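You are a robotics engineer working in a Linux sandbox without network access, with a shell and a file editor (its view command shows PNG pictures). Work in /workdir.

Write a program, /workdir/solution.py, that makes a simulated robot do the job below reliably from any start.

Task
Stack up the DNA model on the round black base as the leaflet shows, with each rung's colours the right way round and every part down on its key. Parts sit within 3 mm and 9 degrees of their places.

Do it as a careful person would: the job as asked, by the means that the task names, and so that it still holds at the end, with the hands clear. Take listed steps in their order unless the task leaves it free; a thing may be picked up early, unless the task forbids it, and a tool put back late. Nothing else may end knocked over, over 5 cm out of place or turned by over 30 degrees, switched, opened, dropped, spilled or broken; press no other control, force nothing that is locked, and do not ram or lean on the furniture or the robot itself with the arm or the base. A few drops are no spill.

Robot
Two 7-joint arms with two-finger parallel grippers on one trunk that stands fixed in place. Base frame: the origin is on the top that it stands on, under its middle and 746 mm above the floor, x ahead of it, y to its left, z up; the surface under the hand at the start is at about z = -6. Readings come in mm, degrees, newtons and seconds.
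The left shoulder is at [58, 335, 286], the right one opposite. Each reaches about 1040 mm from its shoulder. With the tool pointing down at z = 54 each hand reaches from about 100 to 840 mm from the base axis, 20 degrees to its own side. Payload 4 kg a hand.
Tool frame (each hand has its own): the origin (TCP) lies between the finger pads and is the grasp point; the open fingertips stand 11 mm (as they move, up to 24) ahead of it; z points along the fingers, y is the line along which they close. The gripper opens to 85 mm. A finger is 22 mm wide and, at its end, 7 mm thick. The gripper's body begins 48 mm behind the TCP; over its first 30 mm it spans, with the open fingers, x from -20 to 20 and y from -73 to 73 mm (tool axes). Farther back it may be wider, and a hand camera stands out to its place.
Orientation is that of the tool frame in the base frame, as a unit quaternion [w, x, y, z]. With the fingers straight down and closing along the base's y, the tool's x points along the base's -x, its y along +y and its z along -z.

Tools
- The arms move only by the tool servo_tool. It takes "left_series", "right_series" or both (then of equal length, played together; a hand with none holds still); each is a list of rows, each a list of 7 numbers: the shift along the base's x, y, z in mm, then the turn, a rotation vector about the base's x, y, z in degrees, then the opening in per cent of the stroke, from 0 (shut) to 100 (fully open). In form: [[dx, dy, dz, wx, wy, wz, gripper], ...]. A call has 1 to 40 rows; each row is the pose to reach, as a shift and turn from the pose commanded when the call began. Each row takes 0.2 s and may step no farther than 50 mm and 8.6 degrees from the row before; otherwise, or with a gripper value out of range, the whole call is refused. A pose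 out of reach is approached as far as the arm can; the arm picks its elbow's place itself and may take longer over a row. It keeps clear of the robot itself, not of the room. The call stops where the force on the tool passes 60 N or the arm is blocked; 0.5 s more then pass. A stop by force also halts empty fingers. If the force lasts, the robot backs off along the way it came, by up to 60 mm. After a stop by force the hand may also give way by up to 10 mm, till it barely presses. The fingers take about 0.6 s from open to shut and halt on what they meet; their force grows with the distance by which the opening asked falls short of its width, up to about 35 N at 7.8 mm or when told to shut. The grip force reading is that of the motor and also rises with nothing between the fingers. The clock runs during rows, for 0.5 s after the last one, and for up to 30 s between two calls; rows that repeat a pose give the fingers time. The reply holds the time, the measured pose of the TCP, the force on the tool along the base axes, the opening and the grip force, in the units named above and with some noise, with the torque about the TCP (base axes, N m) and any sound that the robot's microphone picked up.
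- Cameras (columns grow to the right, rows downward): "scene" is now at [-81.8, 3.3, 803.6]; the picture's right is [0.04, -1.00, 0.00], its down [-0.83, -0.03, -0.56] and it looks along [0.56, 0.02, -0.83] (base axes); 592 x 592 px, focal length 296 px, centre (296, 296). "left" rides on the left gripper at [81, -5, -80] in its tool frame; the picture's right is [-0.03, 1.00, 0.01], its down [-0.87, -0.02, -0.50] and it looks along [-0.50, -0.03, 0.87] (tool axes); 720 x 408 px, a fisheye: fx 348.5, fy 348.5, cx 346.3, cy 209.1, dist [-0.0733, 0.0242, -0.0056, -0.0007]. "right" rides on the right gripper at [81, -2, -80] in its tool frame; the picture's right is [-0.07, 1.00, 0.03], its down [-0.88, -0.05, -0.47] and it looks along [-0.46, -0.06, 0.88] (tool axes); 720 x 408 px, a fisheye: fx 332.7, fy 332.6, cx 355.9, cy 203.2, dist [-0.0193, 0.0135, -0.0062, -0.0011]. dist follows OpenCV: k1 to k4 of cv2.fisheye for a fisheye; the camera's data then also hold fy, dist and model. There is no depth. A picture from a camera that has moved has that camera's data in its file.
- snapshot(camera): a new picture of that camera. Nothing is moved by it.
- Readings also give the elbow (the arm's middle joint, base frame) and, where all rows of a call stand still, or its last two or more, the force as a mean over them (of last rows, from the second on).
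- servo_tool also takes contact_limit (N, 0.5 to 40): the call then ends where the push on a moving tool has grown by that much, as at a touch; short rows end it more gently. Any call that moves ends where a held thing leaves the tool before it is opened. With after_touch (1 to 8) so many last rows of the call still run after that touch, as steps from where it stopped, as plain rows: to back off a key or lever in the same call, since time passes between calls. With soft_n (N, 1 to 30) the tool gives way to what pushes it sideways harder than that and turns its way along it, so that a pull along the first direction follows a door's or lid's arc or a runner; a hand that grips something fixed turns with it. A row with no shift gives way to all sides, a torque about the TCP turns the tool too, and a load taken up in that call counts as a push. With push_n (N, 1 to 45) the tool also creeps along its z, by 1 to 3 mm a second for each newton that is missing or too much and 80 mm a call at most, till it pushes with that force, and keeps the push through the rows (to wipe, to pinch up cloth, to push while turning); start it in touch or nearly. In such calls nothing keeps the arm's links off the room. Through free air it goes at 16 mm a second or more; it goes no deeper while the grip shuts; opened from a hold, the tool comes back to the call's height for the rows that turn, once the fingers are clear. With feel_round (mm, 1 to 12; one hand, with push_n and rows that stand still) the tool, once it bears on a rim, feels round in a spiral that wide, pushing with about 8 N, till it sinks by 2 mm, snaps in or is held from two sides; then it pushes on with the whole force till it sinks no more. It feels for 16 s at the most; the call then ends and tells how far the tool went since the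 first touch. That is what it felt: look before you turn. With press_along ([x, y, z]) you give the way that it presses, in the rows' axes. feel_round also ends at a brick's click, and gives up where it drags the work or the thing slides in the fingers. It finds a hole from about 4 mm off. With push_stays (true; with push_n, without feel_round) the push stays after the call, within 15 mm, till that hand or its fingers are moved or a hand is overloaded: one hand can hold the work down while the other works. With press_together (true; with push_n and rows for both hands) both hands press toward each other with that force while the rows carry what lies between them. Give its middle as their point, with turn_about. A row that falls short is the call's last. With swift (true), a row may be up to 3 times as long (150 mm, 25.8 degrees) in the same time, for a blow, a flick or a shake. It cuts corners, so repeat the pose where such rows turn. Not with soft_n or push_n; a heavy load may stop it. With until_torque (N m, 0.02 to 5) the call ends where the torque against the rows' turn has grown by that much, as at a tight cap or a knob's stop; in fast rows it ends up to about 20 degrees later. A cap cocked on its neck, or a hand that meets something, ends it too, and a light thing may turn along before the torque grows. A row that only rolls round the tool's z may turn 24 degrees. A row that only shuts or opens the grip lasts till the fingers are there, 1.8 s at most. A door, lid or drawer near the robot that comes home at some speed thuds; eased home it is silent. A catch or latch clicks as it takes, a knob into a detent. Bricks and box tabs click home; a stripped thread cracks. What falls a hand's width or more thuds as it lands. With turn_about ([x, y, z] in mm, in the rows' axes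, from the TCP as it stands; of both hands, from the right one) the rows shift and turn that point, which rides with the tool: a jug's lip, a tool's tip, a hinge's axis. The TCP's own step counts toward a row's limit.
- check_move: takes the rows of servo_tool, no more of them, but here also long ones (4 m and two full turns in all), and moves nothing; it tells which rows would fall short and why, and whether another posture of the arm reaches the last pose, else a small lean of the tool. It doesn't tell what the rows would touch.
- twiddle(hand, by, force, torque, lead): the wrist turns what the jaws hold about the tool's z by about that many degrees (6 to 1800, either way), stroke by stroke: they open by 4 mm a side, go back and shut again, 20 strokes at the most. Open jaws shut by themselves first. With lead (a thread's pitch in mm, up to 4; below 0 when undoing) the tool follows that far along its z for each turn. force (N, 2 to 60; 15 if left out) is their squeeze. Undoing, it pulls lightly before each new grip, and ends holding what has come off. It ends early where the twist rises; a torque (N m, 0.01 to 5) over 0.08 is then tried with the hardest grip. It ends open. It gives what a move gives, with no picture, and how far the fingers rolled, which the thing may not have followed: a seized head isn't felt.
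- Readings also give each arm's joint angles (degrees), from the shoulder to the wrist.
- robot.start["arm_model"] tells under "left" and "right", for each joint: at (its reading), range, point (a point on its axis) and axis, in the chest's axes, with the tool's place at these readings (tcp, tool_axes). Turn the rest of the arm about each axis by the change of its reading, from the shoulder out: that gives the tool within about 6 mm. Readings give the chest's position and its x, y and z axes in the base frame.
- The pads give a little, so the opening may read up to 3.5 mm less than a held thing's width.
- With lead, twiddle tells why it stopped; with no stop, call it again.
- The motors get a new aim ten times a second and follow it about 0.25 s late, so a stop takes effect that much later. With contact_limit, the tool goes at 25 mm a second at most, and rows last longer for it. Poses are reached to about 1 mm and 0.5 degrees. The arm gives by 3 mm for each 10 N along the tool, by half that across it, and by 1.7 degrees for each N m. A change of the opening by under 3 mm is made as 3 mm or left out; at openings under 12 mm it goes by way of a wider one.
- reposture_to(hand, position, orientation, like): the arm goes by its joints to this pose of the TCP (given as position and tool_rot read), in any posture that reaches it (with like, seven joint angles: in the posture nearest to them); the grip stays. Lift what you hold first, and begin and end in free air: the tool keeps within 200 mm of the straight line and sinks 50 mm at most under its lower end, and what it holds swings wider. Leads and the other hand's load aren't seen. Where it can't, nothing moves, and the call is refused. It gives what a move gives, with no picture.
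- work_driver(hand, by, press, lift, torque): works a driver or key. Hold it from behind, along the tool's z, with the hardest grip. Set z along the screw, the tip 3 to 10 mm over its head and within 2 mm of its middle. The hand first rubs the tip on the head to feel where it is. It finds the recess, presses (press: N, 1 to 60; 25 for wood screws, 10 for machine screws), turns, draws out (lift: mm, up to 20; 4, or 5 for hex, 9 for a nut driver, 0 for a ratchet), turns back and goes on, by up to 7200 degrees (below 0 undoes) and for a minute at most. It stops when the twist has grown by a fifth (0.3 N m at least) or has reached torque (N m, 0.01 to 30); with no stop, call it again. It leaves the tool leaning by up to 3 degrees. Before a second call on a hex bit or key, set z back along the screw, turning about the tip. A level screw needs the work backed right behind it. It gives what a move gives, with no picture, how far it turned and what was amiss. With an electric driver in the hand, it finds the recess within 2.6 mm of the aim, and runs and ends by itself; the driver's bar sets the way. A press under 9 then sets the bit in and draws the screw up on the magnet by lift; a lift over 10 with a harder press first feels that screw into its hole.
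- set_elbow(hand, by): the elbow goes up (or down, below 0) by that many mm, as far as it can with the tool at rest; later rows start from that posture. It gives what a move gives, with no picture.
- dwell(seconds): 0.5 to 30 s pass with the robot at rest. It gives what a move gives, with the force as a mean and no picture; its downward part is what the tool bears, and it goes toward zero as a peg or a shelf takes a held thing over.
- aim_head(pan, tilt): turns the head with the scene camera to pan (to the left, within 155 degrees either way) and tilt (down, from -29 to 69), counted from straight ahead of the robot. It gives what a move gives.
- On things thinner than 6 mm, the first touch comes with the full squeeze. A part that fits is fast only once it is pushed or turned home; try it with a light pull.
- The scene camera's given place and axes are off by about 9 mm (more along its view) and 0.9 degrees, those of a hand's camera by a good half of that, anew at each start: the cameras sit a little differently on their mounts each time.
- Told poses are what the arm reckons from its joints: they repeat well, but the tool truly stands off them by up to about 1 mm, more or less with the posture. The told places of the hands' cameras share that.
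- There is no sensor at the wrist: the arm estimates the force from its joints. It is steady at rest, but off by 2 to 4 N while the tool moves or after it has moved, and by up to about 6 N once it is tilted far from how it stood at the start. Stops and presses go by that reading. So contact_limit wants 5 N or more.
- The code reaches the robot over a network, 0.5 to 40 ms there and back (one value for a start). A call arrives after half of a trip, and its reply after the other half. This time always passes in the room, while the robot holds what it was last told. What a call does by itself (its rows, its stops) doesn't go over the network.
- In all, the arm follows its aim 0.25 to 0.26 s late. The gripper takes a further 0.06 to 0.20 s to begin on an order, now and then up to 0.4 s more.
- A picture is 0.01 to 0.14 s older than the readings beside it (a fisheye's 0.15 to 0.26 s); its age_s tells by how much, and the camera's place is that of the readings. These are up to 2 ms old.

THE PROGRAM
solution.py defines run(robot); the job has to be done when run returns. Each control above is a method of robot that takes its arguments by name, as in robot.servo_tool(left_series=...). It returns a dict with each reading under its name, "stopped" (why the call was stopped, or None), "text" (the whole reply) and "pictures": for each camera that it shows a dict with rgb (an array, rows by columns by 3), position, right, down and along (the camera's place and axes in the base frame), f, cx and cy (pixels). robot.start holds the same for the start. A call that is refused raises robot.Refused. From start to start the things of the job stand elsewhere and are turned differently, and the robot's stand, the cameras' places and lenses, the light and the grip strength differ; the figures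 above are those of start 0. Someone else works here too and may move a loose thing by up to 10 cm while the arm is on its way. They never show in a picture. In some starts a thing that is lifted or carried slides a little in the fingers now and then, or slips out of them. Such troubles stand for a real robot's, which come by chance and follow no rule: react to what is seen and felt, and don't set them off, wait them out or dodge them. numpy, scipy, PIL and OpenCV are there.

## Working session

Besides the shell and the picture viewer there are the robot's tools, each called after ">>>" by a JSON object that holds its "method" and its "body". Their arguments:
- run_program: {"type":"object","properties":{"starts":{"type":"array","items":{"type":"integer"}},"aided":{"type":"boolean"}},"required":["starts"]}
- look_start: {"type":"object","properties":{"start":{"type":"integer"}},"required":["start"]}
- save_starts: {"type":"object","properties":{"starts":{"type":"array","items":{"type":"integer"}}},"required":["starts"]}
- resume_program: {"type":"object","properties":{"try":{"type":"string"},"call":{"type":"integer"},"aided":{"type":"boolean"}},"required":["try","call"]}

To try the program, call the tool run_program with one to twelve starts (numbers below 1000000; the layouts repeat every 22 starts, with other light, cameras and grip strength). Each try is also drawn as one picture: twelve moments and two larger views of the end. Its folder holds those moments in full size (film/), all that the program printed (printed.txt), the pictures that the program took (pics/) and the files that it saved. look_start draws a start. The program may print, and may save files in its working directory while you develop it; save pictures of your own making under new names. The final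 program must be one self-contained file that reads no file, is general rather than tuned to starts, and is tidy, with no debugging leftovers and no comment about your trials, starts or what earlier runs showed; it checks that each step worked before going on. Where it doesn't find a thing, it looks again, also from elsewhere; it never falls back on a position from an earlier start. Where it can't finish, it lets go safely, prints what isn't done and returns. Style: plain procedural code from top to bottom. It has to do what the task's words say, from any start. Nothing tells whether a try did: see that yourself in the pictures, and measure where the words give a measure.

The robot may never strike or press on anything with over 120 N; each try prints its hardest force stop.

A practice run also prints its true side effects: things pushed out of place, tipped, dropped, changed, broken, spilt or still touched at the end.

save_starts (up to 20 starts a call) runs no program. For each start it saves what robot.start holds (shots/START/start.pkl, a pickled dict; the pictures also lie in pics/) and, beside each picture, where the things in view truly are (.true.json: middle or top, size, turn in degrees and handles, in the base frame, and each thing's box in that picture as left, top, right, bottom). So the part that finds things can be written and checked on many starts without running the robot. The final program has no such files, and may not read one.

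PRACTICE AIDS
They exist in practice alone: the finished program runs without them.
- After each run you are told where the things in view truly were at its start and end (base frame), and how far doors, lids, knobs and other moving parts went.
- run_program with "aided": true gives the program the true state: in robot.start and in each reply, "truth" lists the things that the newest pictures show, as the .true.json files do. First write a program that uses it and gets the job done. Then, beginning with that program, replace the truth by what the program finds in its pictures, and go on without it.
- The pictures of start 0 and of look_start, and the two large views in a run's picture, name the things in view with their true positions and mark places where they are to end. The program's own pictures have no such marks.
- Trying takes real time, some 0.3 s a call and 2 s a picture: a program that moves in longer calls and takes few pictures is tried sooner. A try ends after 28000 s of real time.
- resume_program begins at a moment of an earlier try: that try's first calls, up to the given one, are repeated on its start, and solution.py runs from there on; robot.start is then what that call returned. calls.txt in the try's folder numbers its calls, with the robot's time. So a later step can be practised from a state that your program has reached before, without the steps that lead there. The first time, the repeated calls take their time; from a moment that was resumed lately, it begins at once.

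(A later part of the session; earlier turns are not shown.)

```bash
cd /workdir && cat src/a_head.py src/b_geom.py
```

```text
"""Stacks the DNA model on its base in the order that the leaflet shows.

The head camera finds the base and the leaflet. Each hand then calibrates its camera on the base,
one hand reads the leaflet, and both survey the parts. Every part is measured close up, taken by
its hub, measured again in the fingers and lowered onto the key by touch; its seat is checked by
depth and by sight before the next one is fetched. Units are mm, degrees and newtons.
"""
from contextlib import suppress
from itertools import product

import cv2
import numpy as np
from scipy.optimize import least_squares
from scipy.spatial.transform import Rotation

HANDS = ("left", "right")
UP = np.array([0.0, 0.0, 1.0])

# The kit at nominal size; its true scale is measured on the base.
BASE_RADIUS, BASE_RIM, BASE_TOP, POST_TOP = 65.0, 15.2, 18.6, 29.8
LABEL = ((-35.1, -47.1), (35.1, -47.1), (35.1, -32.9), (-35.1, -32.9))
HUB_RADIUS, HUB_HEIGHT, HUB_BEVEL = 12.5, 10.0, 0.2
KEY_LENGTH, KEY_WIDTH, KEY_HEIGHT = 18.0, 7.0, 6.2
RUNG_REACH, RUNG_HEIGHT = 58.5, 21.0
TWIST = 36.0
BOARD_HEIGHT = 8.0

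# Hue, its spread and the least saturation of each colour.
COLOURS = {"red": (355, 16, 0.4), "green": (125, 38, 0.28), "blue": (217, 20, 0.42),
           "yellow": (50, 13, 0.42), "purple": (268, 24, 0.25), "wood": (32, 15, 0.2)}
PARTNER = {"red": "green", "green": "red", "yellow": "blue", "blue": "yellow"}
# A rung is named after the colour of the arm along its x axis.
RUNGS = ("green", "blue")

# The leaflet's print, measured from the middle of its foot: the pictured bases (middle, half
# axes, darkness), and in each step the new rung's two arms, the one that leads the helix first.
SHEET_WIDTH, SHEET_HEIGHT, SHEET_SLOPE, SHEET_DEPTH = 420.0, 298.0, 60.0, 195.0
SHEET_DISCS = ((-151.5, 215.5, 36.6, 30.0, 1.0), (-51.3, 213.6, 34.9, 28.7, 0.5), (49.4, 208.2, 28.2, 22.8, 0.5),
               (150.4, 204.8, 23.9, 19.1, 0.5), (-151.5, 115.9, 22.0, 17.9, 0.5), (-50.9, 115.6, 21.8, 17.8, 0.5),
               (49.9, 116.2, 22.6, 18.3, 0.5), (150.9, 113.5, 19.3, 15.6, 0.5), (-153.8, 25.5, 17.1, 14.4, 0.5),
               (-26.0, 29.8, 23.4, 18.6, 1.0), (125.7, 44.8, 34.4, 34.1, 0.8))
SHEET_ARMS = (((-36.3, 231.1), (-66.8, 240.1)), ((62.3, 233.7), (36.6, 228.9)), ((158.6, 236.4), (143.6, 223.1)),
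              ((-151.0, 151.2), (-152.5, 132.7)), ((-57.9, 153.4), (-44.7, 139.4)), ((39.4, 154.7), (59.7, 148.7)),
              ((141.7, 145.4), (159.5, 148.9)), ((-159.1, 54.6), (-148.1, 64.3)))

# The arms, and a hand as balls in its tool frame (x, y, z, radius), the fingertips first.
SHOULDER = {"left": np.array([58.0, 335.0, 286.0]), "right": np.array([58.0, -335.0, 286.0])}
OTHER = {"left": "right", "right": "left"}
WRIST_TO_TCP, NEAREST_WRIST, FARTHEST_WRIST, WRIST_TO_OTHER_ARM = 310.0, 251.0, 712.0, 150.0
HAND_BALLS = np.array([(0, 24, 10, 14), (0, -24, 10, 14), (0, 32, -18, 20), (0, -32, -18, 20),
                       (0, 42, -42, 23), (0, -42, -42, 23), (0, 44, -68, 25), (0, -44, -68, 25),
                       (0, 0, -100, 46), (0, 0, -160, 48), (0, 0, -230, 48), (0, 0, -310, 55),
                       (90, 0, -95, 32), (58, 25, -160, 30), (58, -25, -160, 30), (-58, 0, -135, 32)], float)
# A finger as boxes (least and greatest corner), measured from the inner edge of its tip.
FINGER_BOXES = (((-11, 0, -12), (11, 8, 0)), ((-11.5, 0, -37), (11.5, 14, -8)), ((-19, 0, -72), (19, 42, -37)))
STROKE, FINGER_ROOM = 85.0, 4.5
# The robot's mast and the arms' feet (x, y, radius), and how far aside of the work a hand and an elbow may go.
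PILLARS = np.array([(35.0, 0.0, 55.0), (60.0, 330.0, 52.0), (60.0, -330.0, 52.0)])
HAND_ROOM, ELBOW_ROOM = 520.0, 460.0
# The part of the table that is searched: least and greatest x and y.
TABLE_AREA = ((-20.0, -560.0), (640.0, 660.0))
# How a part that has fallen over may come to rest: its yaw, pitch and roll against lying upright.
RESTS = {"rung": ((0, 8, 75), (0, -8, -75), (0, 10, 152), (0, -10, -152), (0, 0, 180)),
         "spacer": tuple((yaw, 0, 90) for yaw in range(0, 180, 20)) + tuple((yaw, 0, 149) for yaw in range(0, 360, 60))}
# How far each coordinate may be off in the fit of a part that lies flat, or that slides in the fingers.
LYING_FLAT, SLIDING_DOWN = (3, 3, 0.02, 0.02, 0.02, 10), (0.12, 0.12, 5, 0.02, 0.02, 10)
# Where to try for the key (toward the camera, to its side) with how much twist, and the twist's course.
SEARCH = ((0, 0, 4), (-1.2, 0, 5), (1.2, 0, 5), (0, 1.2, 7), (0, -1.2, 7))
WIGGLE = (0, 0.35, 0.7, 1, 0.6, 0.2, -0.2, -0.6, -1, -0.6, -0.2, 0.3, 0)
# How often a level is attempted before the job is given up.
MOST_ATTEMPTS = 10
# How far a seated part may be eased toward its true place.
PLAY = (1.1, 1.1, 0, 0, 0, 2.5)


# ---------------------------------------------------------------- frames and cameras

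def turn(axis, degrees):
    """Rotation matrix about the x, y or z axis."""
    c, s = np.cos(np.radians(degrees)), np.sin(np.radians(degrees))
    if axis == "x":
        return np.array([[1, 0, 0], [0, c, -s], [0, s, c]])
    if axis == "y":
        return np.array([[c, 0, s], [0, 1, 0], [-s, 0, c]])
    return np.array([[c, -s, 0], [s, c, 0], [0, 0, 1]])


def frame(position=(0, 0, 0), rotation=None):
    pose = np.eye(4)
    pose[:3, 3] = position
    if rotation is not None:
        pose[:3, :3] = rotation
    return pose


def inverse(pose):
    return frame(-pose[:3, :3].T @ pose[:3, 3], pose[:3, :3].T)


def apply(pose, points):
    return np.asarray(points, float) @ pose[:3, :3].T + pose[:3, 3]


def shifted(pose, by):
    return frame(pose[:3, 3] + by, pose[:3, :3])


def nudged(pose, change):
    """The pose shifted (mm) and turned (degrees) about its own origin, in the outer axes."""
    spin = cv2.Rodrigues(np.radians(np.asarray(change[3:6], float)))[0]
    return frame(pose[:3, 3] + change[:3], spin @ pose[:3, :3])


def difference(pose, origin):
    """The change that nudges origin to pose."""
    spin = Rotation.from_matrix(pose[:3, :3] @ origin[:3, :3].T).as_rotvec(degrees=True)
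    return np.r_[pose[:3, 3] - origin[:3, 3], spin]


def wrap(degrees, period=360.0):
    return (degrees + period / 2) % period - period / 2


def heading(vector):
    return float(np.degrees(np.arctan2(vector[1], vector[0])))


def yaw_of(pose):
    return heading(pose[:3, 0])


def tilt_of(pose):
    return float(np.degrees(np.arccos(np.clip(pose[2, 2], -1, 1))))


def upright(position, yaw):
    return frame(position, turn("z", yaw))


def levelled(pose, within):
    """The pose set upright, unless it is tilted by more than within."""
    return upright(pose[:3, 3], yaw_of(pose)) if tilt_of(pose) < within else pose


def hub_middle(pose, scale):
    return apply(pose, HUB_HEIGHT / 2 * scale * UP)


def part_at(middle, rotation, scale):
    """The pose of a part whose hub has that middle."""
    return frame(middle - HUB_HEIGHT / 2 * scale * rotation[:, 2], rotation)


def flipped(pose, scale):
    """The pose of a part that is turned over on the spot."""
    return part_at(hub_middle(pose, scale), pose[:3, :3] @ turn("x", 180), scale)


def fallen(pose):
    return tilt_of(pose) > 55


def upside_down(pose):
    return tilt_of(pose) > 125


def on_edge(pose):
    return fallen(pose) and not upside_down(pose)


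def apart(first, second):
    """The level distance between two poses."""
    return float(np.linalg.norm(first[:2, 3] - second[:2, 3]))


def tool_axes(yaw, lean=0.0):
    """Fingers down, the camera toward yaw, the wrist leaning that way by lean."""
    return turn("z", yaw) @ turn("y", lean) @ np.diag([1.0, -1.0, -1.0])


def camera_frame(picture):
    axes = np.column_stack([picture["right"], picture["down"], picture["along"]])
    return frame(picture["position"], Rotation.from_matrix(axes).as_matrix())


def balanced(rgb):
    """The picture as floats, with the colour cast taken out of its greys."""
    image = rgb.astype(np.float32) / 255
    some = image[::4, ::4].reshape(-1, 3)
    some = some[(some.min(1) > 0.15) & (some.max(1) < 0.97)]
    tint = np.log(some) - np.log(some).mean(1, keepdims=True)
    cast = np.zeros(3)
    for radius in (0.22, 0.18, 0.14, 0.1, 0.08):
        near = np.linalg.norm(tint - cast, axis=1) < radius
        if near.sum() > 200:
            cast = np.median(tint[near], axis=0)
    return image * np.exp(-cast).astype(np.float32)


def make_view(picture, pose=None, tool=None, opening=None):
    """A picture with its lens, its camera's pose and, for a hand, where the fingers are."""
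    return {"image": cv2.GaussianBlur(balanced(picture["rgb"]), (0, 0), 0.7),
            "pose": camera_frame(picture) if pose is None else pose,
            "focal": np.array([picture["f"], picture.get("fy", picture["f"])]),
            "centre": np.array([picture["cx"], picture["cy"]]) - 0.5,
            "dist": picture.get("dist"), "tool": tool, "opening": opening, "screens": np.zeros((0, 4))}


def screened(view, balls):
    """The view, knowing that these balls (rows of x, y, z, radius) hide what lies behind them."""
    return dict(view, screens=np.vstack([view["screens"], balls]))


def project(view, points):
    """Pixels of points of the base frame; what lies behind the camera lands far outside."""
    local = (np.asarray(points, float) - view["pose"][:3, 3]) @ view["pose"][:3, :3]
    off = np.maximum(np.hypot(local[..., 0], local[..., 1]), 1e-9)
    angle = np.arctan2(off, local[..., 2])
    if view["dist"] is None:
        radius = np.tan(np.minimum(angle, 1.5))
    else:
        k, square = view["dist"], angle ** 2
        radius = angle * (1 + square * (k[0] + square * (k[1] + square * (k[2] + square * k[3]))))
        radius = np.where(angle < 1.2, radius, 10 * angle)
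    return view["centre"] + view["focal"] * local[..., :2] * (radius / off)[..., None]


def sample(image, pixels):
    """The image at an array of pixels with two leading axes."""
    pixels = pixels.astype(np.float32)
    return cv2.remap(image, pixels[..., 0], pixels[..., 1], cv2.INTER_LINEAR,
                     borderMode=cv2.BORDER_REPLICATE)


def crosses_box(eye, points, low, high):
    """Which of the lines from the eye to the points pass through the box."""
    span = points - eye
    span = np.where(np.abs(span) < 1e-9, 1e-9, span)
    first, second = (np.asarray(low) - eye) / span, (np.asarray(high) - eye) / span
    enter, leave = np.minimum(first, second).max(-1), np.maximum(first, second).min(-1)
    return (enter < leave) & (enter < 1) & (leave > 0)


def in_sight(view, points):
    """Which points fall inside the picture and are neither screened nor behind the camera's own hand."""
    points = np.asarray(points, float)
    pixels = project(view, points)
    size = np.array(view["image"].shape[1::-1])
    seen = ((pixels > 3) & (pixels < size - 4)).all(-1)
    if view["tool"] is None:
        return seen
    seen &= np.linalg.norm((pixels - view["centre"]) / view["focal"], axis=-1) < 0.98
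    rays, middles = points - view["pose"][:3, 3], view["screens"][:, :3] - view["pose"][:3, 3]
    lengths = np.linalg.norm(rays, axis=-1, keepdims=True)
    along = rays @ middles.T / lengths
    seen &= ~((along < lengths) & ((middles ** 2).sum(1) - along ** 2 < view["screens"][:, 3] ** 2)).any(-1)
    to_tool = inverse(view["tool"])
    eye, local = apply(to_tool, view["pose"][:3, 3]), apply(to_tool, points)
    half, tip = view["opening"] / 2, fingertip(view["opening"])
    for side in np.array([[1, 1, 1], [1, -1, 1]]):
        seen &= ~crosses_box(eye * side, local * side, (-12, half - 0.7, -20), (12, half + 14, tip + 1))
        seen &= ~crosses_box(eye * side, local * side, (-19, half - 0.7, -60), (19, half + 36, tip - 37))
    return seen & ~crosses_box(eye, local, (-22, -75, -90), (22, 75, -46))


def fingertip(opening):
    """How far the fingertips stand ahead of the TCP at this opening."""
    return float(np.interp(opening, (0, 25, 41, 60, 85), (24.2, 23.8, 22.4, 19.0, 11.0)))


def hue_sat_val(image):
    return cv2.split(cv2.cvtColor(np.ascontiguousarray(image, np.float32), cv2.COLOR_RGB2HSV))


def colour_masks(image):
    hue, sat, val = hue_sat_val(image)
    return {name: (np.abs(wrap(hue - middle)) < spread) & (sat > least) & (val > 0.12)
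            for name, (middle, spread, least) in COLOURS.items()}


def plan_view(view, low, high, height, pitch):
    """The picture laid on a level plane: the image, the point of each pixel, and which are seen."""
    x, y = np.meshgrid(np.arange(low[0], high[0], pitch), np.arange(low[1], high[1], pitch), indexing="ij")
    points = np.dstack([x, y, np.full(x.shape, float(height))])
    return sample(view["image"], project(view, points)), points, in_sight(view, points)


def blobs(mask, points, least, most):
    """The points of each connected patch whose area (mm2) lies between least and most."""
    cell = np.linalg.norm(points[1, 0] - points[0, 0]) ** 2
    count, labels, stats, _ = cv2.connectedComponentsWithStats(mask.astype(np.uint8))
    return [points[labels == k] for k in range(1, count) if least < stats[k, 4] * cell < most]


def long_axis(points):
    """Direction of a level patch, with its length and width as a rectangle."""
    spread, axes = np.linalg.eigh(np.cov(points[:, :2].T))
    width, length = np.sqrt(12 * np.maximum(spread, 0))
    return np.r_[axes[:, 1], 0], length, width
```

```bash
cd /workdir && cat src/c_vision.py
```

```text
# ---------------------------------------------------------------- fitting shapes to edges

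def oval_edge(middle, radii, count, first=0.0, last=360.0):
    """Points and tangents along a level ellipse."""
    angle = np.radians(first + (last - first) * (np.arange(count) + 0.5) / count)
    a, b = np.broadcast_to(radii, 2)
    points = np.asarray(middle, float) + np.c_[a * np.cos(angle), b * np.sin(angle), 0 * angle]
    return np.c_[points, -a * np.sin(angle), b * np.cos(angle), 0 * angle]


def line_edge(start, end, count):
    start, end = np.asarray(start, float), np.asarray(end, float)
    points = start + (end - start) * np.linspace(0.1, 0.9, count)[:, None]
    return np.c_[points, np.tile(end - start, (count, 1))]


def ball_edge(middle, radius, eye):
    toward = (eye - middle) / np.linalg.norm(eye - middle)
    first = np.cross(toward, (1, 0.1, 0))
    first /= np.linalg.norm(first)
    axes = np.array([first, np.cross(toward, first), toward])
    ring = oval_edge((0, 0, 0), radius, 18)
    return np.c_[middle + ring[:, :3] @ axes, ring[:, 3:] @ axes]


def polygon_edge(corners, height, counts):
    return np.vstack([line_edge((*corners[k], height), (*corners[(k + 1) % 4], height), counts[k % 2])
                      for k in range(4)])


def unhidden(edge, eye, boxes, yaw=0.0):
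    """The edge without what lies behind these boxes, which stand turned by yaw."""
    axes = turn("z", yaw)
    for low, high in boxes:
        edge = edge[~crosses_box(eye @ axes, edge[:, :3] @ axes, low, high)]
    return edge


def hub_edge(top, key_yaw, eye):
    """The rim of that face of a hub which is turned to the eye."""
    if eye[2] < top / 2:
        return oval_edge((0, 0, HUB_BEVEL), HUB_RADIUS - HUB_BEVEL, 48)
    half = np.array([KEY_LENGTH / 2 + 0.4, KEY_WIDTH / 2 + 0.4, 0])
    key = (top * UP - half, (top + KEY_HEIGHT) * UP + half)
    return unhidden(oval_edge((0, 0, top - HUB_BEVEL), HUB_RADIUS - HUB_BEVEL, 48), eye, [key], key_yaw)


def flank_edge(eye):
    """The sides of a hub and the near half of its other rim."""
    away = np.hypot(eye[0], eye[1])
    if away < 3 * HUB_RADIUS:
        return np.zeros((0, 6))
    front, spread = heading(eye), np.degrees(np.arccos(HUB_RADIUS / away))
    height = HUB_BEVEL if eye[2] > HUB_HEIGHT / 2 else HUB_HEIGHT - HUB_BEVEL
    density = 1 if abs(eye[2]) > 0.6 * away else 2
    feet = [turn("z", front + side)[:, 0] * HUB_RADIUS for side in (-spread, spread)]
    return np.vstack([oval_edge((0, 0, height), HUB_RADIUS - HUB_BEVEL, 14 * density, front - spread, front + spread)]
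                     + [line_edge(foot, foot + HUB_HEIGHT * UP, 3 * density) for foot in feet])


def rung_half_edge(eye):
    """The outline of the arm along +x, with its two balls."""
    hub, arm = ((-12, -11, 0), (12, 11, 12)), ((12, -7, 1), (48.5, 7, 9.3))
    ball, rod = ((43, 9, 9.5), (56, 21.5, 21)), ((47, 3, 5), (54, 10, 13))
    sides = []
    for y in (-6.6, 6.6):
        z = 1.8 if (eye[1] * np.sign(y) > 6.6) == (eye[2] > 5) else 9.1
        sides.append(line_edge((13, y, z), (48, y, z), 12))
    purple = ball_edge(np.array([49.5, 15.3, 15.2]), 5.7, eye)
    black = ball_edge(np.array([52.1, 0, 4.6]), 6.1, eye)
    return np.vstack([unhidden(np.vstack(sides), eye, [hub, ball, rod]),
                      unhidden(black[black[:, 0] > 49.5], eye, [hub, arm, ball, rod]),
                      unhidden(purple, eye, [((46, 19, 16), (51, 24.5, 21))])])


def outline(kind, eye):
    """The edges of a thing as seen from the eye, in its own frame: rows of point and tangent."""
    if kind == "leaflet":
        half = SHEET_WIDTH / 2
        edges = [polygon_edge(((-half, 0), (half, 0), (half, SHEET_HEIGHT), (-half, SHEET_HEIGHT)), 0, (24, 24))]
        edges += [oval_edge((x, y, 0), (a, b), 20, 150, 390) for x, y, a, b, _ in SHEET_DISCS]
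    elif kind == "base":
        edges = [oval_edge((0, 0, BASE_RIM), BASE_RADIUS - 0.2, 80), polygon_edge(LABEL, BASE_TOP, (18, 6)),
                 oval_edge((40, 0, BASE_TOP), 5, 20), hub_edge(POST_TOP, 0, eye)]
    elif kind == "spacer":
        edges = [hub_edge(HUB_HEIGHT, 0, eye), flank_edge(eye)]
    else:
        mirror = np.array([-1, -1, 1])
        edges = [hub_edge(HUB_HEIGHT, TWIST, eye), rung_half_edge(eye),
                 rung_half_edge(eye * mirror) * np.tile(mirror, 2)]
    return np.vstack(edges)


def match_edges(kind, view, pose, scale, reach):
    """Looks across each model edge for the picture's edge within reach (pixels).

    Gives the model points, the pixels found, the edge normals and a weight for each.
    """
    edge = outline(kind, apply(inverse(pose), view["pose"][:3, 3]) / scale)
    local = edge[:, :3] * scale
    points = apply(pose, local)
    pixels = project(view, points)
    along = project(view, points + 0.01 * edge[:, 3:] @ pose[:3, :3].T) - pixels
    along /= np.linalg.norm(along, axis=1, keepdims=True) + 1e-12
    normal = along[:, ::-1] * (1, -1)
    steps = np.arange(-reach - 1, reach + 1.01, 0.5)
    line = pixels[:, None] + normal[:, None] * steps[None, :, None]
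    profile = sum(sample(view["image"], line + k * along[:, None]) for k in (-1, 0, 1)) / 3
    slope = np.linalg.norm(profile[:, 2:] - profile[:, :-2], axis=2)
    peak = (slope[:, 1:-1] >= slope[:, 2:]) & (slope[:, 1:-1] > slope[:, :-2])
    steps = steps[2:-2]
    merit = slope[:, 1:-1] * peak * np.exp(-0.5 * (steps / reach) ** 2)
    row, best = np.arange(len(merit)), merit.argmax(1)
    before, at, after = slope[row, best], slope[row, best + 1], slope[row, best + 2]
    offset = steps[best] + peak[row, best] * 0.25 * (before - after) / np.minimum(before - 2 * at + after, -1e-6)
    weight = np.clip(merit[row, best] / 0.04, 0, 1) ** 2
    seen = in_sight(view, points)
    return local[seen], (pixels + normal * offset[:, None])[seen], normal[seen], weight[seen]


def edge_errors(views, matches, pose, grow=1.0):
    return np.concatenate([((project(view, apply(pose, local * grow)) - found) * normal).sum(1)
                           for view, (local, found, normal, _) in zip(views, matches)])


def fit(kind, views, guess, scale, slack, reaches=(7, 5, 3, 2, 1.5)):
    """Fits a thing's outline to the views; slack tells how far each coordinate may be off the guess.

    Gives the pose and, of the worst view, the share of the outline that lies on an edge.
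    """
    pose, firmness = guess, 1 / np.asarray(slack, float) ** 2
    for reach in reaches:
        matches = [match_edges(kind, view, pose, scale, reach) for view in views]
        weight = np.concatenate([match[3] for match in matches])
        if weight.sum() < 6:
            return guess, 0.0
        error = edge_errors(views, matches, pose)
        slopes = np.array([edge_errors(views, matches, nudged(pose, 0.01 * axis)) - error
                           for axis in np.eye(6)]).T / 0.01
        change, trust = np.zeros(6), weight
        for _ in range(6):
            change = -np.linalg.solve(slopes.T @ (slopes * trust[:, None]) + np.diag(firmness),
                                      slopes.T @ (trust * error) + firmness * difference(pose, guess))
            trust = weight / (1 + ((error + slopes @ change) / (0.45 * reach)) ** 2) ** 2
        pose = nudged(pose, change)
    shares = [np.sum((np.abs(edge_errors([view], [match], pose)) < 1) * np.sqrt(match[3])) / max(len(match[3]), 25)
              for view, match in zip(views, matches)]
    return pose, float(min(shares))


def best_of(fits):
    """Of several pairs of pose and share, the one with the greatest share."""
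    return max(fits, key=lambda found: found[1])


def key_direction(views, pose, scale):
    """The yaw of a spacer's key within the pose's frame, by its long edges."""
    span = np.arange(-13, 13.01, 0.33)
    along, across = np.meshgrid(np.arange(-7, 7.01, 0.5), span, indexing="ij")
    angles = np.arange(0, 180, 2.0)
    merit = np.zeros(len(angles))
    for view in views:
        eye = apply(inverse(pose), view["pose"][:3, 3]) / scale
        height = HUB_HEIGHT + KEY_HEIGHT / 2
        shade = np.log(view["image"].mean(2) + 0.08)
        for k, angle in enumerate(angles):
            local = np.dstack([along, across, np.full(along.shape, height)]) @ turn("z", angle).T
            on_hub = local + (local - eye) * (height - HUB_HEIGHT) / (eye[2] - height)
            inside = np.clip(HUB_RADIUS - 1 - np.hypot(on_hub[..., 0], on_hub[..., 1]), 0, 1)
            sideways = abs(eye @ turn("z", angle)[:, 1]) / (eye[2] - height)
            inside *= np.clip(KEY_WIDTH / 2 + sideways * KEY_HEIGHT / 2 + 2 - np.abs(across), 0, 1)
            patch = sample(shade, project(view, apply(pose, local * scale)))
            step = np.gradient(patch - cv2.GaussianBlur(patch, (0, 0), 4), axis=1)
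            merit[k] += np.sum(np.sum(np.tanh(step / 0.03) * inside, axis=0) ** 2)
    best = int(merit.argmax())
    off = wrap(angles - angles[best], 180)
    weight = np.maximum(merit - 0.85 * merit[best], 0) * (np.abs(off) < 12)
    return angles[best] + weight @ off / (weight.sum() + 1e-9)


# ---------------------------------------------------------------- finding things

def ring_score(shade, seen, radius, softness):
    """For each pixel, how well a circle of that radius (pixels) round it is brighter inside."""
    slope = np.gradient(cv2.GaussianBlur(shade, (0, 0), 1.0))
    size = np.hypot(*slope) + softness
    span = np.arange(-int(radius) - 4, int(radius) + 5)
    offsets = np.meshgrid(span, span, indexing="ij")
    away = np.hypot(*offsets) + 1e-6
    ring = np.exp(-0.5 * (away - radius) ** 2)
    ring /= ring.sum()
    return -sum(cv2.filter2D((part / size * seen).astype(np.float32), -1, ring * offset / away,
                             borderType=cv2.BORDER_CONSTANT) for part, offset in zip(slope, offsets))


def find_base(view, low, high, table, scales):
    """The dark disc with its yellow label: its pose, its scale and how clear it is."""
    pitch = 2.0
    image, points, seen = plan_view(view, low, high, table + BASE_RIM, pitch)
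    dark = -np.log(image.mean(2) + 0.05)
    scores = np.array([ring_score(dark, seen, BASE_RADIUS * scale / pitch, 0.03) for scale in scales])
    size, row, column = np.unravel_index(scores.argmax(), scores.shape)
    middle, scale = np.r_[points[row, column, :2], table], scales[size]
    label = np.array([(x, y, BASE_TOP) for x in np.linspace(-33, 33, 15) for y in (-45, -40, -35)]) * scale
    yaws = np.arange(0, 360, 1.5)
    spots = np.array([apply(upright(middle, yaw), label) for yaw in yaws])
    colour = sample(view["image"], project(view, spots))
    yellow = (colour[..., :2].min(-1) - 0.75 * colour[..., 2]).mean(1)
    return upright(middle, yaws[yellow.argmax()]), scale, float(scores.max())


def sheet_pose(position, yaw):
    return frame(position, turn("z", yaw) @ turn("x", SHEET_SLOPE))


def find_leaflet(view, table, middle, spread, yaws):
    """The pose of the leaflet's face, by its pattern of dark discs on white, and how well it matches."""
    spots, shades = [], []
    for x, y, a, b, darkness in SHEET_DISCS:
        for dx, dy in ((-0.6, 0), (0.6, -0.2), (0.2, -0.65)):
            spots.append((x + dx * a, y + dy * b, 0))
            shades.append(-darkness)
        spots += [(x - a - 9, y, 0), (x + a + 9, y, 0), (x - a - 4, y - b + 4, 0), (x + a + 4, y - b + 4, 0)]
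        shades += [0, 0, 0, 0]
    shades = np.array(shades) - np.mean(shades)
    shades /= np.linalg.norm(shades)
    grey = view["image"].mean(2)
    best, match = sheet_pose((*middle[:2], table), yaws[0]), -1.0
    for pitch in (spread / 25, spread / 125):
        span = np.arange(-spread, spread + 0.1, pitch)
        places = np.array([(middle[0] + x, middle[1] + y, table) for x in span for y in span])
        for yaw in yaws:
            seen = sample(grey, project(view, places[:, None] + apply(sheet_pose((0, 0, 0), yaw), spots)))
            seen -= seen.mean(1, keepdims=True)
            scores = seen @ shades / (np.linalg.norm(seen, axis=1) + 0.1)
            if scores.max() > match:
                best, match = sheet_pose(places[scores.argmax()], yaw), float(scores.max())
        middle, spread, yaws = best[:3, 3], 2 * pitch, yaw_of(best) + np.arange(-4, 4.1, 1.0)
    return best, match


def leading_colour(view, pose, arms):
    """The colour of the first of a rung's two arms, which lie at these places, and how clear it is."""
    spots = apply(pose, [[(x + dx, y + dy, 0) for dx in (-1, 0, 1) for dy in (-1, 0, 1)] for x, y in arms])
    if not in_sight(view, spots).all():
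        return None, 0.0
    lead, other = np.log(sample(view["image"], project(view, spots)).mean(1) + 0.03)
    tint = lead - other - np.mean(lead - other)
    red, yellow = tint @ (0.77, -0.62, -0.15), tint @ (0.58, 0.21, -0.79)
    clarity = abs(abs(red) - abs(yellow)) / (np.linalg.norm(tint) + 0.15)
    if abs(red) > abs(yellow):
        return ("red" if red > 0 else "green"), clarity
    return ("yellow" if yellow > 0 else "blue"), clarity


def colours_right(kind, views, pose, scale):
    """Whether the views leave no doubt that a part in this pose is of that kind and that way round."""
    top = pose @ frame(0.9 * HUB_HEIGHT * scale * UP)
    votes = [leading_colour(view, top, ((x, 0), (-x, 0))) for view in views for x in (22, 30, 38)]
    if kind != "spacer" and min(c if k == kind else -c for k, c in votes) < 0: print("  COLOUR", kind, votes)  #DBG
    return kind == "spacer" or sum(clarity if colour == kind else -clarity for colour, clarity in votes) >= 0


def share_of(mask, points, places):
    """The share of these places at which the mask of a plan view is set."""
    pitch = points[1, 0, 0] - points[0, 0, 0]
    index = np.rint((np.asarray(places)[:, :2] - points[0, 0, :2]) / pitch).astype(int)
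    inside = ((index >= 0) & (index < mask.shape)).all(1)
    return mask[index[inside, 0], index[inside, 1]].sum() / len(index)


def spot_rungs(image, points, seen, scale):
    """Rungs in a plan view, as (kind, middle, yaw): a coloured bar, a white hub, the partner's bar."""
    masks = {name: mask & seen for name, mask in colour_masks(image).items()}
    pale = (hue_sat_val(image)[1] < 0.27) & seen
    hub = oval_edge((0, 0, 0), 6 * scale, 12)[:, :3]
    arm = np.array([(x, y, 0) for x in range(18, 44, 3) for y in (-4, 0, 4)]) * scale
    found = []
    for colour in ("blue", "red", "green"):
        solid = cv2.morphologyEx(masks[colour].astype(np.uint8), cv2.MORPH_CLOSE, np.ones((5, 5), np.uint8))
        solid = cv2.morphologyEx(solid, cv2.MORPH_OPEN, np.ones((3, 3), np.uint8))
        partners = points[masks[PARTNER[colour]]]
        for patch in blobs(solid, points, 200, 1100):
            axis, length, width = long_axis(patch)
            if not (22 < length < 56 and 7 < width < 28):
                continue
            near = patch.mean(0)
            for way in (axis, -axis):
                pose = upright(near + 30 * scale * way, heading(way))
                if (share_of(pale, points, apply(pose, hub)) < 0.7
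                        or share_of(masks[PARTNER[colour]], points, apply(pose, arm)) < 0.3):
                    continue
                local = np.abs(apply(inverse(pose), partners) / scale - (30, 0, 0))
                far = partners[(local[:, 0] < 20) & (local[:, 1] < 12)].mean(0)
                kind = colour if colour in RUNGS else PARTNER[colour]
                middle = (near + far) / 2
                if all(np.linalg.norm(middle - other[1]) > 12 for other in found):
                    found.append((kind, middle, heading(near - far) + (0 if kind == colour else 180)))
    return found


def spot_discs(image, points, seen, scale):
    """The middles of white discs of a hub's size in a plan view, leaving out those that bear arms."""
    pitch = points[1, 0, 0] - points[0, 0, 0]
    score = ring_score(np.log(image.min(2) + 0.1), seen, HUB_RADIUS * scale / pitch, 0.012 * pitch)
    peaks = (score == cv2.dilate(score, np.ones((13, 13), np.uint8))) & (score > 0.42) & seen
    masks = colour_masks(image)
    coloured = masks["red"] | masks["green"] | masks["blue"]
    pale = hue_sat_val(image)[1] < 0.27
    inner, outer = (oval_edge((0, 0, 0), radius * scale, 36)[:, :3] for radius in (7, 17))
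    return [middle for middle in points[peaks]
            if share_of(pale, points, middle + inner) > 0.7 and share_of(coloured, points, middle + outer) < 0.08]


def spot_glints(views, height):
    """The middles of small pale patches that the views agree on at this height."""
    contrast, total = 0.0, 1e-9
    for view in views:
        image, points, seen = plan_view(view, *TABLE_AREA, height, 1.5)
        shade = np.log(image.min(2) + 0.1)
        weight = seen * (300 / np.linalg.norm(points - view["pose"][:3, 3], axis=2)) ** 4
        rise = cv2.GaussianBlur(shade, (0, 0), 2.5) - cv2.GaussianBlur(shade, (0, 0), 7)
        contrast, total = contrast + weight * np.clip(rise, -0.2, 0.2), total + weight
    score = cv2.GaussianBlur(contrast / total, (0, 0), 1.5)
    return points[(score == cv2.dilate(score, np.ones((13, 13), np.uint8))) & (score > 0.04)]


def fit_overturned(kind, views, guess, scale):
    """Fits a part that has fallen over about where it was guessed to lie. Being unlikely, it gets a lesser share."""
    middle = hub_middle(guess, scale) + 7 * (tilt_of(guess) < 20) * UP
    starts = [part_at(middle, turn("z", yaw_of(guess) + yaw) @ turn("y", pitch) @ turn("x", roll), scale)
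              for yaw, pitch, roll in RESTS["spacer" if kind == "spacer" else "rung"]]
    pose, share = best_of(fit(kind, views, start, scale, (8, 8, 1, 4, 4, 10)) for start in starts)
    return pose, share - 0.05


def key_where_expected(views, pose, scale):
    """Whether the views agree with the pose on which face of the hub has the dark pocket."""
    evidence, height = 0.0, 0 if on_edge(pose) else KEY_HEIGHT / 2
    for sign, face in ((1, pose), (-1, flipped(pose, scale))):
        rings = [apply(face, oval_edge((0, 0, HUB_HEIGHT + z), radius, 16)[None, :, :3] * scale)
                 for z, radius in ((height, 1), (0, HUB_RADIUS - 2))]
        for view in views:
            eye = apply(inverse(face), view["pose"][:3, 3])
            middle, rim = (np.median(sample(view["image"], project(view, ring)).mean(2)) for ring in rings)
            evidence += sign * max(eye[2] / np.linalg.norm(eye) - 0.2, 0) * (min(middle / (rim + 1e-3), 1) - 0.72)
    return evidence >= 0


def right_way_round(kind, views, pose, scale):
    """The pose, for a spacer turned over if its key is not where expected."""
    return pose if kind != "spacer" or key_where_expected(views, pose, scale) else flipped(pose, scale)


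def measure(kind, views, guess, scale, slack=(8, 8, 5, 8, 8, 10)):
    """Fits a part that may also lie tilted or higher than guessed. Gives its pose and share."""
    plain = fit(kind, views, guess, scale, slack)
    if plain[1] > 0.75:
        return plain
    top = frame(HUB_HEIGHT * scale * UP)
    tilt, tilted = 24 if kind == "spacer" else 10, []
    for way in range(0, 360, 60):
        lean = np.r_[0, 0, 0, tilt * turn("z", way)[:, 0]]
        start = nudged(upright((guess @ top)[:3, 3], yaw_of(guess)), lean) @ inverse(top)
        tilted.append(fit(kind, views, start, scale, slack, (5, 3, 2, 1.5)))
    best = best_of(tilted)
    return best if best[1] > plain[1] + 0.05 else plain


def with_key(kind, views, pose, scale):
    """The pose, for a spacer turned onto its key."""
    if kind != "spacer" or fallen(pose):
        return pose
    return pose @ upright((0, 0, 0), wrap(key_direction(views, pose, scale), 180))


def spot_parts(view, low, high, foot, scale):
    """The parts that a view shows within an area at about this height, each roughly fitted."""
    image, points, seen = plan_view(view, low, high, foot + HUB_HEIGHT * scale, 1.25)
    spots = spot_rungs(image, points, seen, scale)
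    spots += [("spacer", middle, 0.0) for middle in spot_discs(image, points, seen, scale)
              if all(np.linalg.norm(middle - rung[1]) > 18 for rung in spots)]
    parts = []
    for kind, middle, yaw in spots:
        guess = upright((*middle[:2], foot), yaw)
        pose, share = fit(kind, [view], guess, scale, (8, 8, 1, 8, 8, 10), (5, 3, 2))
        if kind != "spacer" and share < 0.75:
            pose, share = best_of([(pose, share), fit_overturned(kind, [view], guess, scale)])
        if share > 0.62:
            parts.append({"kind": kind, "pose": pose, "share": share})
    return parts
```

```bash
cd /workdir && cat src/d_motion.py
```

```text
# ---------------------------------------------------------------- moving the arms

def tool_pose(job, hand):
    w, x, y, z = job["reading"][hand + "_tool_rot"]
    return frame(job["reading"][hand + "_position"], Rotation.from_quat([x, y, z, w]).as_matrix())


def grip_width(job, hand):
    return job["reading"][hand + "_grip_width"]


def load_in(job, hand):
    return job["load"] if job["load"] is not None and job["load"]["hand"] == hand else None


def look(job, hand):
    """A new view from a hand's camera."""
    tool, load = tool_pose(job, hand), job["load"]
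    picture = job["robot"].snapshot(camera=hand)["pictures"][hand]
    view = make_view(picture, tool @ job["mount"][hand], tool, grip_width(job, hand))
    return view if load is None else screened(view, part_balls(load["kind"], tool @ load["pose"], job["scale"]))


def wrist_offset(hand, tool):
    return tool[:3, 3] - WRIST_TO_TCP * tool[:3, 2] - SHOULDER[hand]


def split_turn(hand, tool):
    """The tool's turn as a lean from straight down (a rotation vector), the heading of the arm,
    and the roll of the wrist, which is zero with the camera on the side away from the shoulder."""
    axis = np.array([tool[1, 2], -tool[0, 2], 0.0])
    size = np.linalg.norm(axis)
    lean = axis / max(size, 1e-9) * np.arctan2(size, -tool[2, 2])
    outward = heading(wrist_offset(hand, tool))
    return lean, outward, wrap(heading(cv2.Rodrigues(-lean)[0] @ tool[:3, 0]) - outward)


def part_balls(kind, pose, scale):
    """A part as balls: rows of x, y, z, radius."""
    balls = [(0, 0, 8, 13)]
    if kind != "spacer":
        for side in (-1, 1):
            balls += [(side * x, 0, 5, 7.5) for x in (18, 26, 34, 43, 52)] + [(side * 49, side * 17, 15, 8)]
    balls = np.array(balls, float) * scale
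    return np.c_[apply(pose, balls[:, :3]), balls[:, 3]]


def hand_balls(job, tool, load=None):
    balls = HAND_BALLS
    if load is not None:
        balls = np.vstack([balls, part_balls(load["kind"], load["pose"], job["scale"])])
    return np.c_[apply(tool, balls[:, :3]), balls[:, 3]]


def stack_height(job, level):
    """The highest point of the model with so many parts on it."""
    return job["table"] + (POST_TOP + HUB_HEIGHT * level + (11 if level % 2 else KEY_HEIGHT)) * job["scale"]


def rise_needed(job, balls, margin, level=None):
    """For each ball, how far it must rise to be clear of the model and of the leaflet."""
    radius, scale = balls[:, 3] + margin, job["scale"]
    rise = np.full(len(balls), -np.inf)
    away = np.linalg.norm(balls[:, :2] - job["middle"], axis=1)
    for reach, top in ((BASE_RADIUS * scale, job["table"] + BASE_TOP * scale),
                       (RUNG_REACH * scale, stack_height(job, job["level"] if level is None else level))):
        room = radius ** 2 - np.maximum(away - reach, 0) ** 2
        rise = np.where(room > 0, np.maximum(rise, top + np.sqrt(np.abs(room)) - balls[:, 2]), rise)
    local = apply(inverse(upright(job["sheet"][:3, 3], yaw_of(job["sheet"]))), balls[:, :3])
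    slope = np.radians(SHEET_SLOPE)
    over = (np.abs(local[:, 0]) < SHEET_WIDTH / 2 + radius) & (local[:, 1] < SHEET_DEPTH + radius)
    face = np.minimum(local[:, 1] * np.tan(slope) + radius / np.cos(slope), SHEET_HEIGHT * np.sin(slope) + 5 + radius)
    return np.where(over, np.maximum(rise, face - local[:, 2]), rise)


def raised(job, hand, tool, load=None):
    """The pose, raised till the hand and its load are well clear and the elbow can fold to it."""
    balls = hand_balls(job, tool, load)
    clutter = job["table"] + BOARD_HEIGHT + RUNG_HEIGHT * job["scale"] + 12
    wrist = wrist_offset(hand, tool)
    room = (NEAREST_WRIST + 6) ** 2 - wrist[:2] @ wrist[:2]
    rise = max(0, rise_needed(job, balls, 12).max(), (clutter + balls[:, 3] - balls[:, 2]).max(),
               np.sqrt(room) - wrist[2] if room > 0 else 0)
    return shifted(tool, rise * UP)


def route(job, hand, start, goal, load=None):
    """Poses from start to goal that pass over everything, keep a load low and roll the wrist the way it can go."""
    lean0, outward0, roll0 = split_turn(hand, start)
    lean1, outward1, roll1 = split_turn(hand, goal)
    yaw0, yaw1 = outward0 + roll0, outward1 + roll1
    count = int(max(np.linalg.norm(goal[:3, 3] - start[:3, 3]) / 30,
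                    np.hypot(yaw1 - yaw0, np.degrees(np.linalg.norm(lean1 - lean0))) / 7)) + 2
    line = np.linspace(start[:3, 3], goal[:3, 3], count)
    if load is not None:
        line[1:-1, 2] = line[:, 2].min()
    poses = []
    for point, share in zip(line, np.linspace(0, 1, count)):
        axes = cv2.Rodrigues(lean0 + share * (lean1 - lean0))[0] @ tool_axes(yaw0 + share * (yaw1 - yaw0))
        poses.append(raised(job, hand, frame(point, axes), load))
    heights = np.array([pose[2, 3] for pose in poses])
    lifted = np.pad(np.where(heights > line[:, 2] + 0.01, heights, -np.inf), 1, constant_values=-np.inf)
    heights = np.max([heights, lifted[:-2], lifted[2:]], axis=0)
    heights = np.minimum(np.maximum.accumulate(heights), np.maximum.accumulate(heights[::-1])[::-1])
    return [shifted(pose, (height - pose[2, 3]) * UP) for pose, height in zip(poses, heights)] + [goal]


def steps_through(start, poses, step):
    """The poses, with more between them so that none is over step mm or 8 degrees from the last."""
    fine = []
    for pose in poses:
        change = difference(pose, start)
        count = int(np.ceil(max(np.linalg.norm(change[:3]) / step, np.linalg.norm(change[3:]) / 8) - 1e-6))
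        fine += [nudged(start, change * k / count) for k in range(1, count + 1)]
        start = pose
    return fine or [start]


def rows_to(job, hand, poses):
    grip = float(np.clip(100 * job["opening"][hand] / STROKE, 0, 100))
    return [[*map(float, difference(pose, job["aim"][hand])), grip] for pose in poses]


def play(job, hand, poses, **options):
    """One servo call through the poses. Tells whether the hand got to the last one unhindered."""
    job["reading"] = job["robot"].servo_tool(**{hand + "_series": rows_to(job, hand, poses)}, **options)
    miss = difference(tool_pose(job, hand), poses[-1])
    hindered = job["reading"]["stopped"] or "out of reach" in job["reading"]["text"]
    job["aim"][hand] = tool_pose(job, hand) if hindered else nudged(poses[-1], 0.3 * miss)
    if (hindered or np.linalg.norm(miss[:3]) > 4) and not options: print("   !", hand, miss.round(1), job["reading"]["stopped"], job["reading"][hand + "_joint angles"])  #DBG
    return not job["reading"]["stopped"] and np.linalg.norm(miss[:3]) < 4 and np.linalg.norm(miss[3:]) < 2


def joints_of(job, hand):
    return np.array(job["reading"][hand + "_joint angles"], float)


def arm_at(job, hand, joints):
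    """The elbow's place, the tool's pose and the tool's motion for each joint's degree, in a posture."""
    model = job["robot"].start["arm_model"][hand]
    pose, points, axes = frame(job["robot"].start["chest position"]), [], []
    for point, axis, angle in zip(np.array(model["point"]), np.array(model["axis"]), joints - model["at"]):
        points.append(apply(pose, point))
        axes.append(pose[:3, :3] @ axis)
        pose = pose @ nudged(frame(point), np.r_[0, 0, 0, angle * axis]) @ frame(-point)
    tool = pose @ frame(model["tcp"], Rotation.from_matrix(np.transpose(model["tool_axes"])).as_matrix())
    return points[3], tool, np.c_[np.radians(np.cross(axes, tool[:3, 3] - np.array(points))), axes].T


def posture_risk(job, hand, joints, poses):
    """By how much the elbow would overstep its room, or a joint its range, on the way through the poses.

    The arm follows its rows with the least motion of its joints, so its posture can be foreseen.
    """
    poses = [job["aim"][hand]] + steps_through(job["aim"][hand], poses, 30)
    side = np.sign(SHOULDER[hand][1])
    bound = max(side * job["alcove"] + ELBOW_ROOM, side * SHOULDER[hand][1])
    risk = -np.inf
    for before, after in zip(poses, poses[1:] + poses[-1:]):
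        elbow, _, motion = arm_at(job, hand, joints)
        risk = max(risk, side * elbow[1] - bound, np.abs(joints[::2]).max() - 163)
        change = difference(after, before)
        halfway = joints + np.linalg.pinv(motion) @ change / 2
        joints = joints + np.linalg.pinv(arm_at(job, hand, halfway)[2]) @ change
    return risk


def nearby_postures(job, hand):
    """Postures with the elbow swung either way, to which the arm can go with its tool hardly moving."""
    start, postures = joints_of(job, hand), []
    _, tool, motion = arm_at(job, hand, start)
    for way in (-1, 1):
        joints, step = start, way * np.linalg.svd(motion)[2][-1]
        for count in range(1, 41):
            free = np.linalg.svd(arm_at(job, hand, joints + 2 * step)[2])[2][-1]
            step = free * np.sign(free @ step)
            joints = joints + 4 * step
            if np.linalg.norm(arm_at(job, hand, (start + joints) / 2)[1][:3, 3] - tool[:3, 3]) > 25:
                break
            if count % 4 == 0:
                postures.append(joints)
    return postures


def reposture(job, hand, tool, joints):
    x, y, z, w = map(float, Rotation.from_matrix(tool[:3, :3]).as_quat())
    was = joints_of(job, hand).round(), job["reading"][hand + "_elbow"]  #DBG
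    with suppress(job["robot"].Refused):
        job["reading"] = job["robot"].reposture_to(hand=hand, position=tool[:3, 3].tolist(), orientation=[w, x, y, z],
                                                   like=[float(angle) for angle in joints])
        job["aim"][hand] = tool_pose(job, hand)
    print("   reposture", hand, *was, "->", joints_of(job, hand).round(), job["reading"][hand + "_elbow"], np.abs(joints_of(job, hand) - joints).max().round(1), job["reading"]["stopped"])  #DBG


def swing_to(job, hand, tool):
    """Goes by the joints to a pose, with the elbow straight up. Tells whether the hand arrived."""
    side, free = np.sign(SHOULDER[hand][1]), np.diag([1, 1, 0, 1, 1, 1, 1])
    joints = np.array([0, 30, 0, 100, 90 * side * tool[1, 2], 70, -side * split_turn(hand, tool)[2]])
    for _ in range(30):
        _, reached, motion = arm_at(job, hand, joints)
        joints += 0.3 * np.linalg.pinv(motion @ free) @ difference(tool, reached)
    reposture(job, hand, tool, joints)
    return np.abs(difference(tool_pose(job, hand), tool)).max() < 5


def mind_elbow(job, hand, poses):
    """Brings a sunken elbow back up, and swings it round if the poses would take it near a wall.

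    Tells whether the arm may then follow them.
    """
    wrist = wrist_offset(hand, job["aim"][hand])
    axis = wrist / np.linalg.norm(wrist)
    elbow = np.array(job["reading"][hand + "_elbow"]) - SHOULDER[hand]
    pivot = axis * (elbow @ axis)
    sunk = pivot[2] + np.linalg.norm(elbow - pivot) * np.hypot(axis[0], axis[1]) - elbow[2]
    if sunk > 60:
        job["reading"] = job["robot"].set_elbow(hand=hand, by=float(sunk - 15))
        print("   elbow", hand, elbow.round(), round(sunk), "->", job["reading"][hand + "_elbow"])  #DBG
    free_air = shifted(raised(job, hand, shifted(job["aim"][hand], -30 * UP), load_in(job, hand)), 30 * UP)
    risk = posture_risk(job, hand, joints_of(job, hand), poses)
    for _ in range(3):
        postures = nearby_postures(job, hand) if risk > 0 else []
        risks = [max(posture_risk(job, hand, joints, poses), -20) + 0.04 * np.linalg.norm(joints - joints_of(job, hand))
                 for joints in postures]
        if risk > 5: print("   risk", hand, round(risk), np.round(risks))  #DBG
        if min(risks, default=risk) > risk - 5:
            break
        follow(job, hand, [free_air], 20)
        reposture(job, hand, free_air, postures[np.argmin(risks)])
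        risk = posture_risk(job, hand, joints_of(job, hand), poses)
    if risk >= 40: print("   UNSAFE", hand, round(risk))  #DBG
    return risk < max(40, posture_risk(job, hand, joints_of(job, hand), []) + 5)


def follow(job, hand, poses, step=45.0):
    """Moves through the poses and settles. Tells whether the hand arrived."""
    fine = steps_through(job["aim"][hand], poses, step)
    for first in range(0, len(fine), 38):
        rest = [] if fine[first + 38:] else fine[-1:] * 2
        if not play(job, hand, fine[first:first + 38] + rest):
            return False
    return True


def go_to(job, hand, goal):
    """Moves over everything to the goal, minding the elbow. Tells whether the hand arrived."""
    load = load_in(job, hand)
    return (mind_elbow(job, hand, route(job, hand, job["aim"][hand], goal, load))
            and follow(job, hand, route(job, hand, job["aim"][hand], goal, load)))


def travel(job, hand, goal):
    """Takes the hand, with what it holds, to the goal while the other one is parked."""
    park(job, OTHER[hand])
    job["parked"].discard(hand)
    if go_to(job, hand, goal):
        return True
    if job["load"] is not None and not still_holding(job, hand):
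        return False
    # Away from the trunk and the walls, the arm has room to try once more.
    aim = job["aim"][hand]
    roomy = np.array([330, job["alcove"], aim[2, 3] + 30]) - aim[:3, 3]
    go_to(job, hand, raised(job, hand, shifted(aim, np.clip(roomy, -50, 50)), job["load"]))
    return go_to(job, hand, goal)


def can_follow(job, hand, stations):
    """Asks the robot whether the hand could travel through these poses once the other one is parked."""
    park(job, OTHER[hand])
    poses, last = [], job["aim"][hand]
    for station in stations:
        poses += route(job, hand, last, station)[-2::-5][::-1] + [station]
        last = station
    reply = job["robot"].check_move(**{hand + "_series": rows_to(job, hand, poses[:40])})
    if "fall short" in reply["text"]: print("   check", len(poses), reply["text"][:170])  #DBG
    return "fall short" not in reply["text"]


def set_opening(job, hand, opening):
    job["opening"][hand] = opening
    play(job, hand, [job["aim"][hand]] * 2)


def still_holding(job, hand):
    return grip_width(job, hand) > 2.5


def park(job, hand):
    """Lifts an arm out of the other one's way, with its elbow up and its wrist in mid range."""
    if hand in job["parked"]:
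        return
    place = SHOULDER[hand] + (500, 0, 280)
    place[1] = np.clip(place[1], job["alcove"] - ELBOW_ROOM + 30, job["alcove"] + ELBOW_ROOM - 30)
    goal = frame(place, tool_axes(heading(place - SHOULDER[hand]), -25))
    if not go_to(job, hand, goal) or np.abs(joints_of(job, hand)[::2]).max() > 45:
        swing_to(job, hand, shifted(goal, -30 * UP))
    job["parked"].add(hand)


def feel_toward(job, hand, goal, step, limit):
    """Goes slowly toward the goal till the push has grown by limit. Tells whether it touched."""
    start = job["aim"][hand]
    way = goal[:3, 3] - start[:3, 3]
    play(job, hand, steps_through(start, [goal], max(step, np.linalg.norm(way) / 39)), contact_limit=limit)
    if not job["reading"]["stopped"]:
        return False
    share = (tool_pose(job, hand)[:3, 3] - start[:3, 3]) @ way / (way @ way)
    job["aim"][hand] = shifted(start, share * way)
    return True


def viewpoint(job, hand, target, distance, yaw, lean):
    """The tool's pose for the camera to look at the target from that far."""
    axes = tool_axes(yaw, lean)
    return raised(job, hand, frame(target - axes @ apply(job["mount"][hand], (0, 0, distance)), axes))
```

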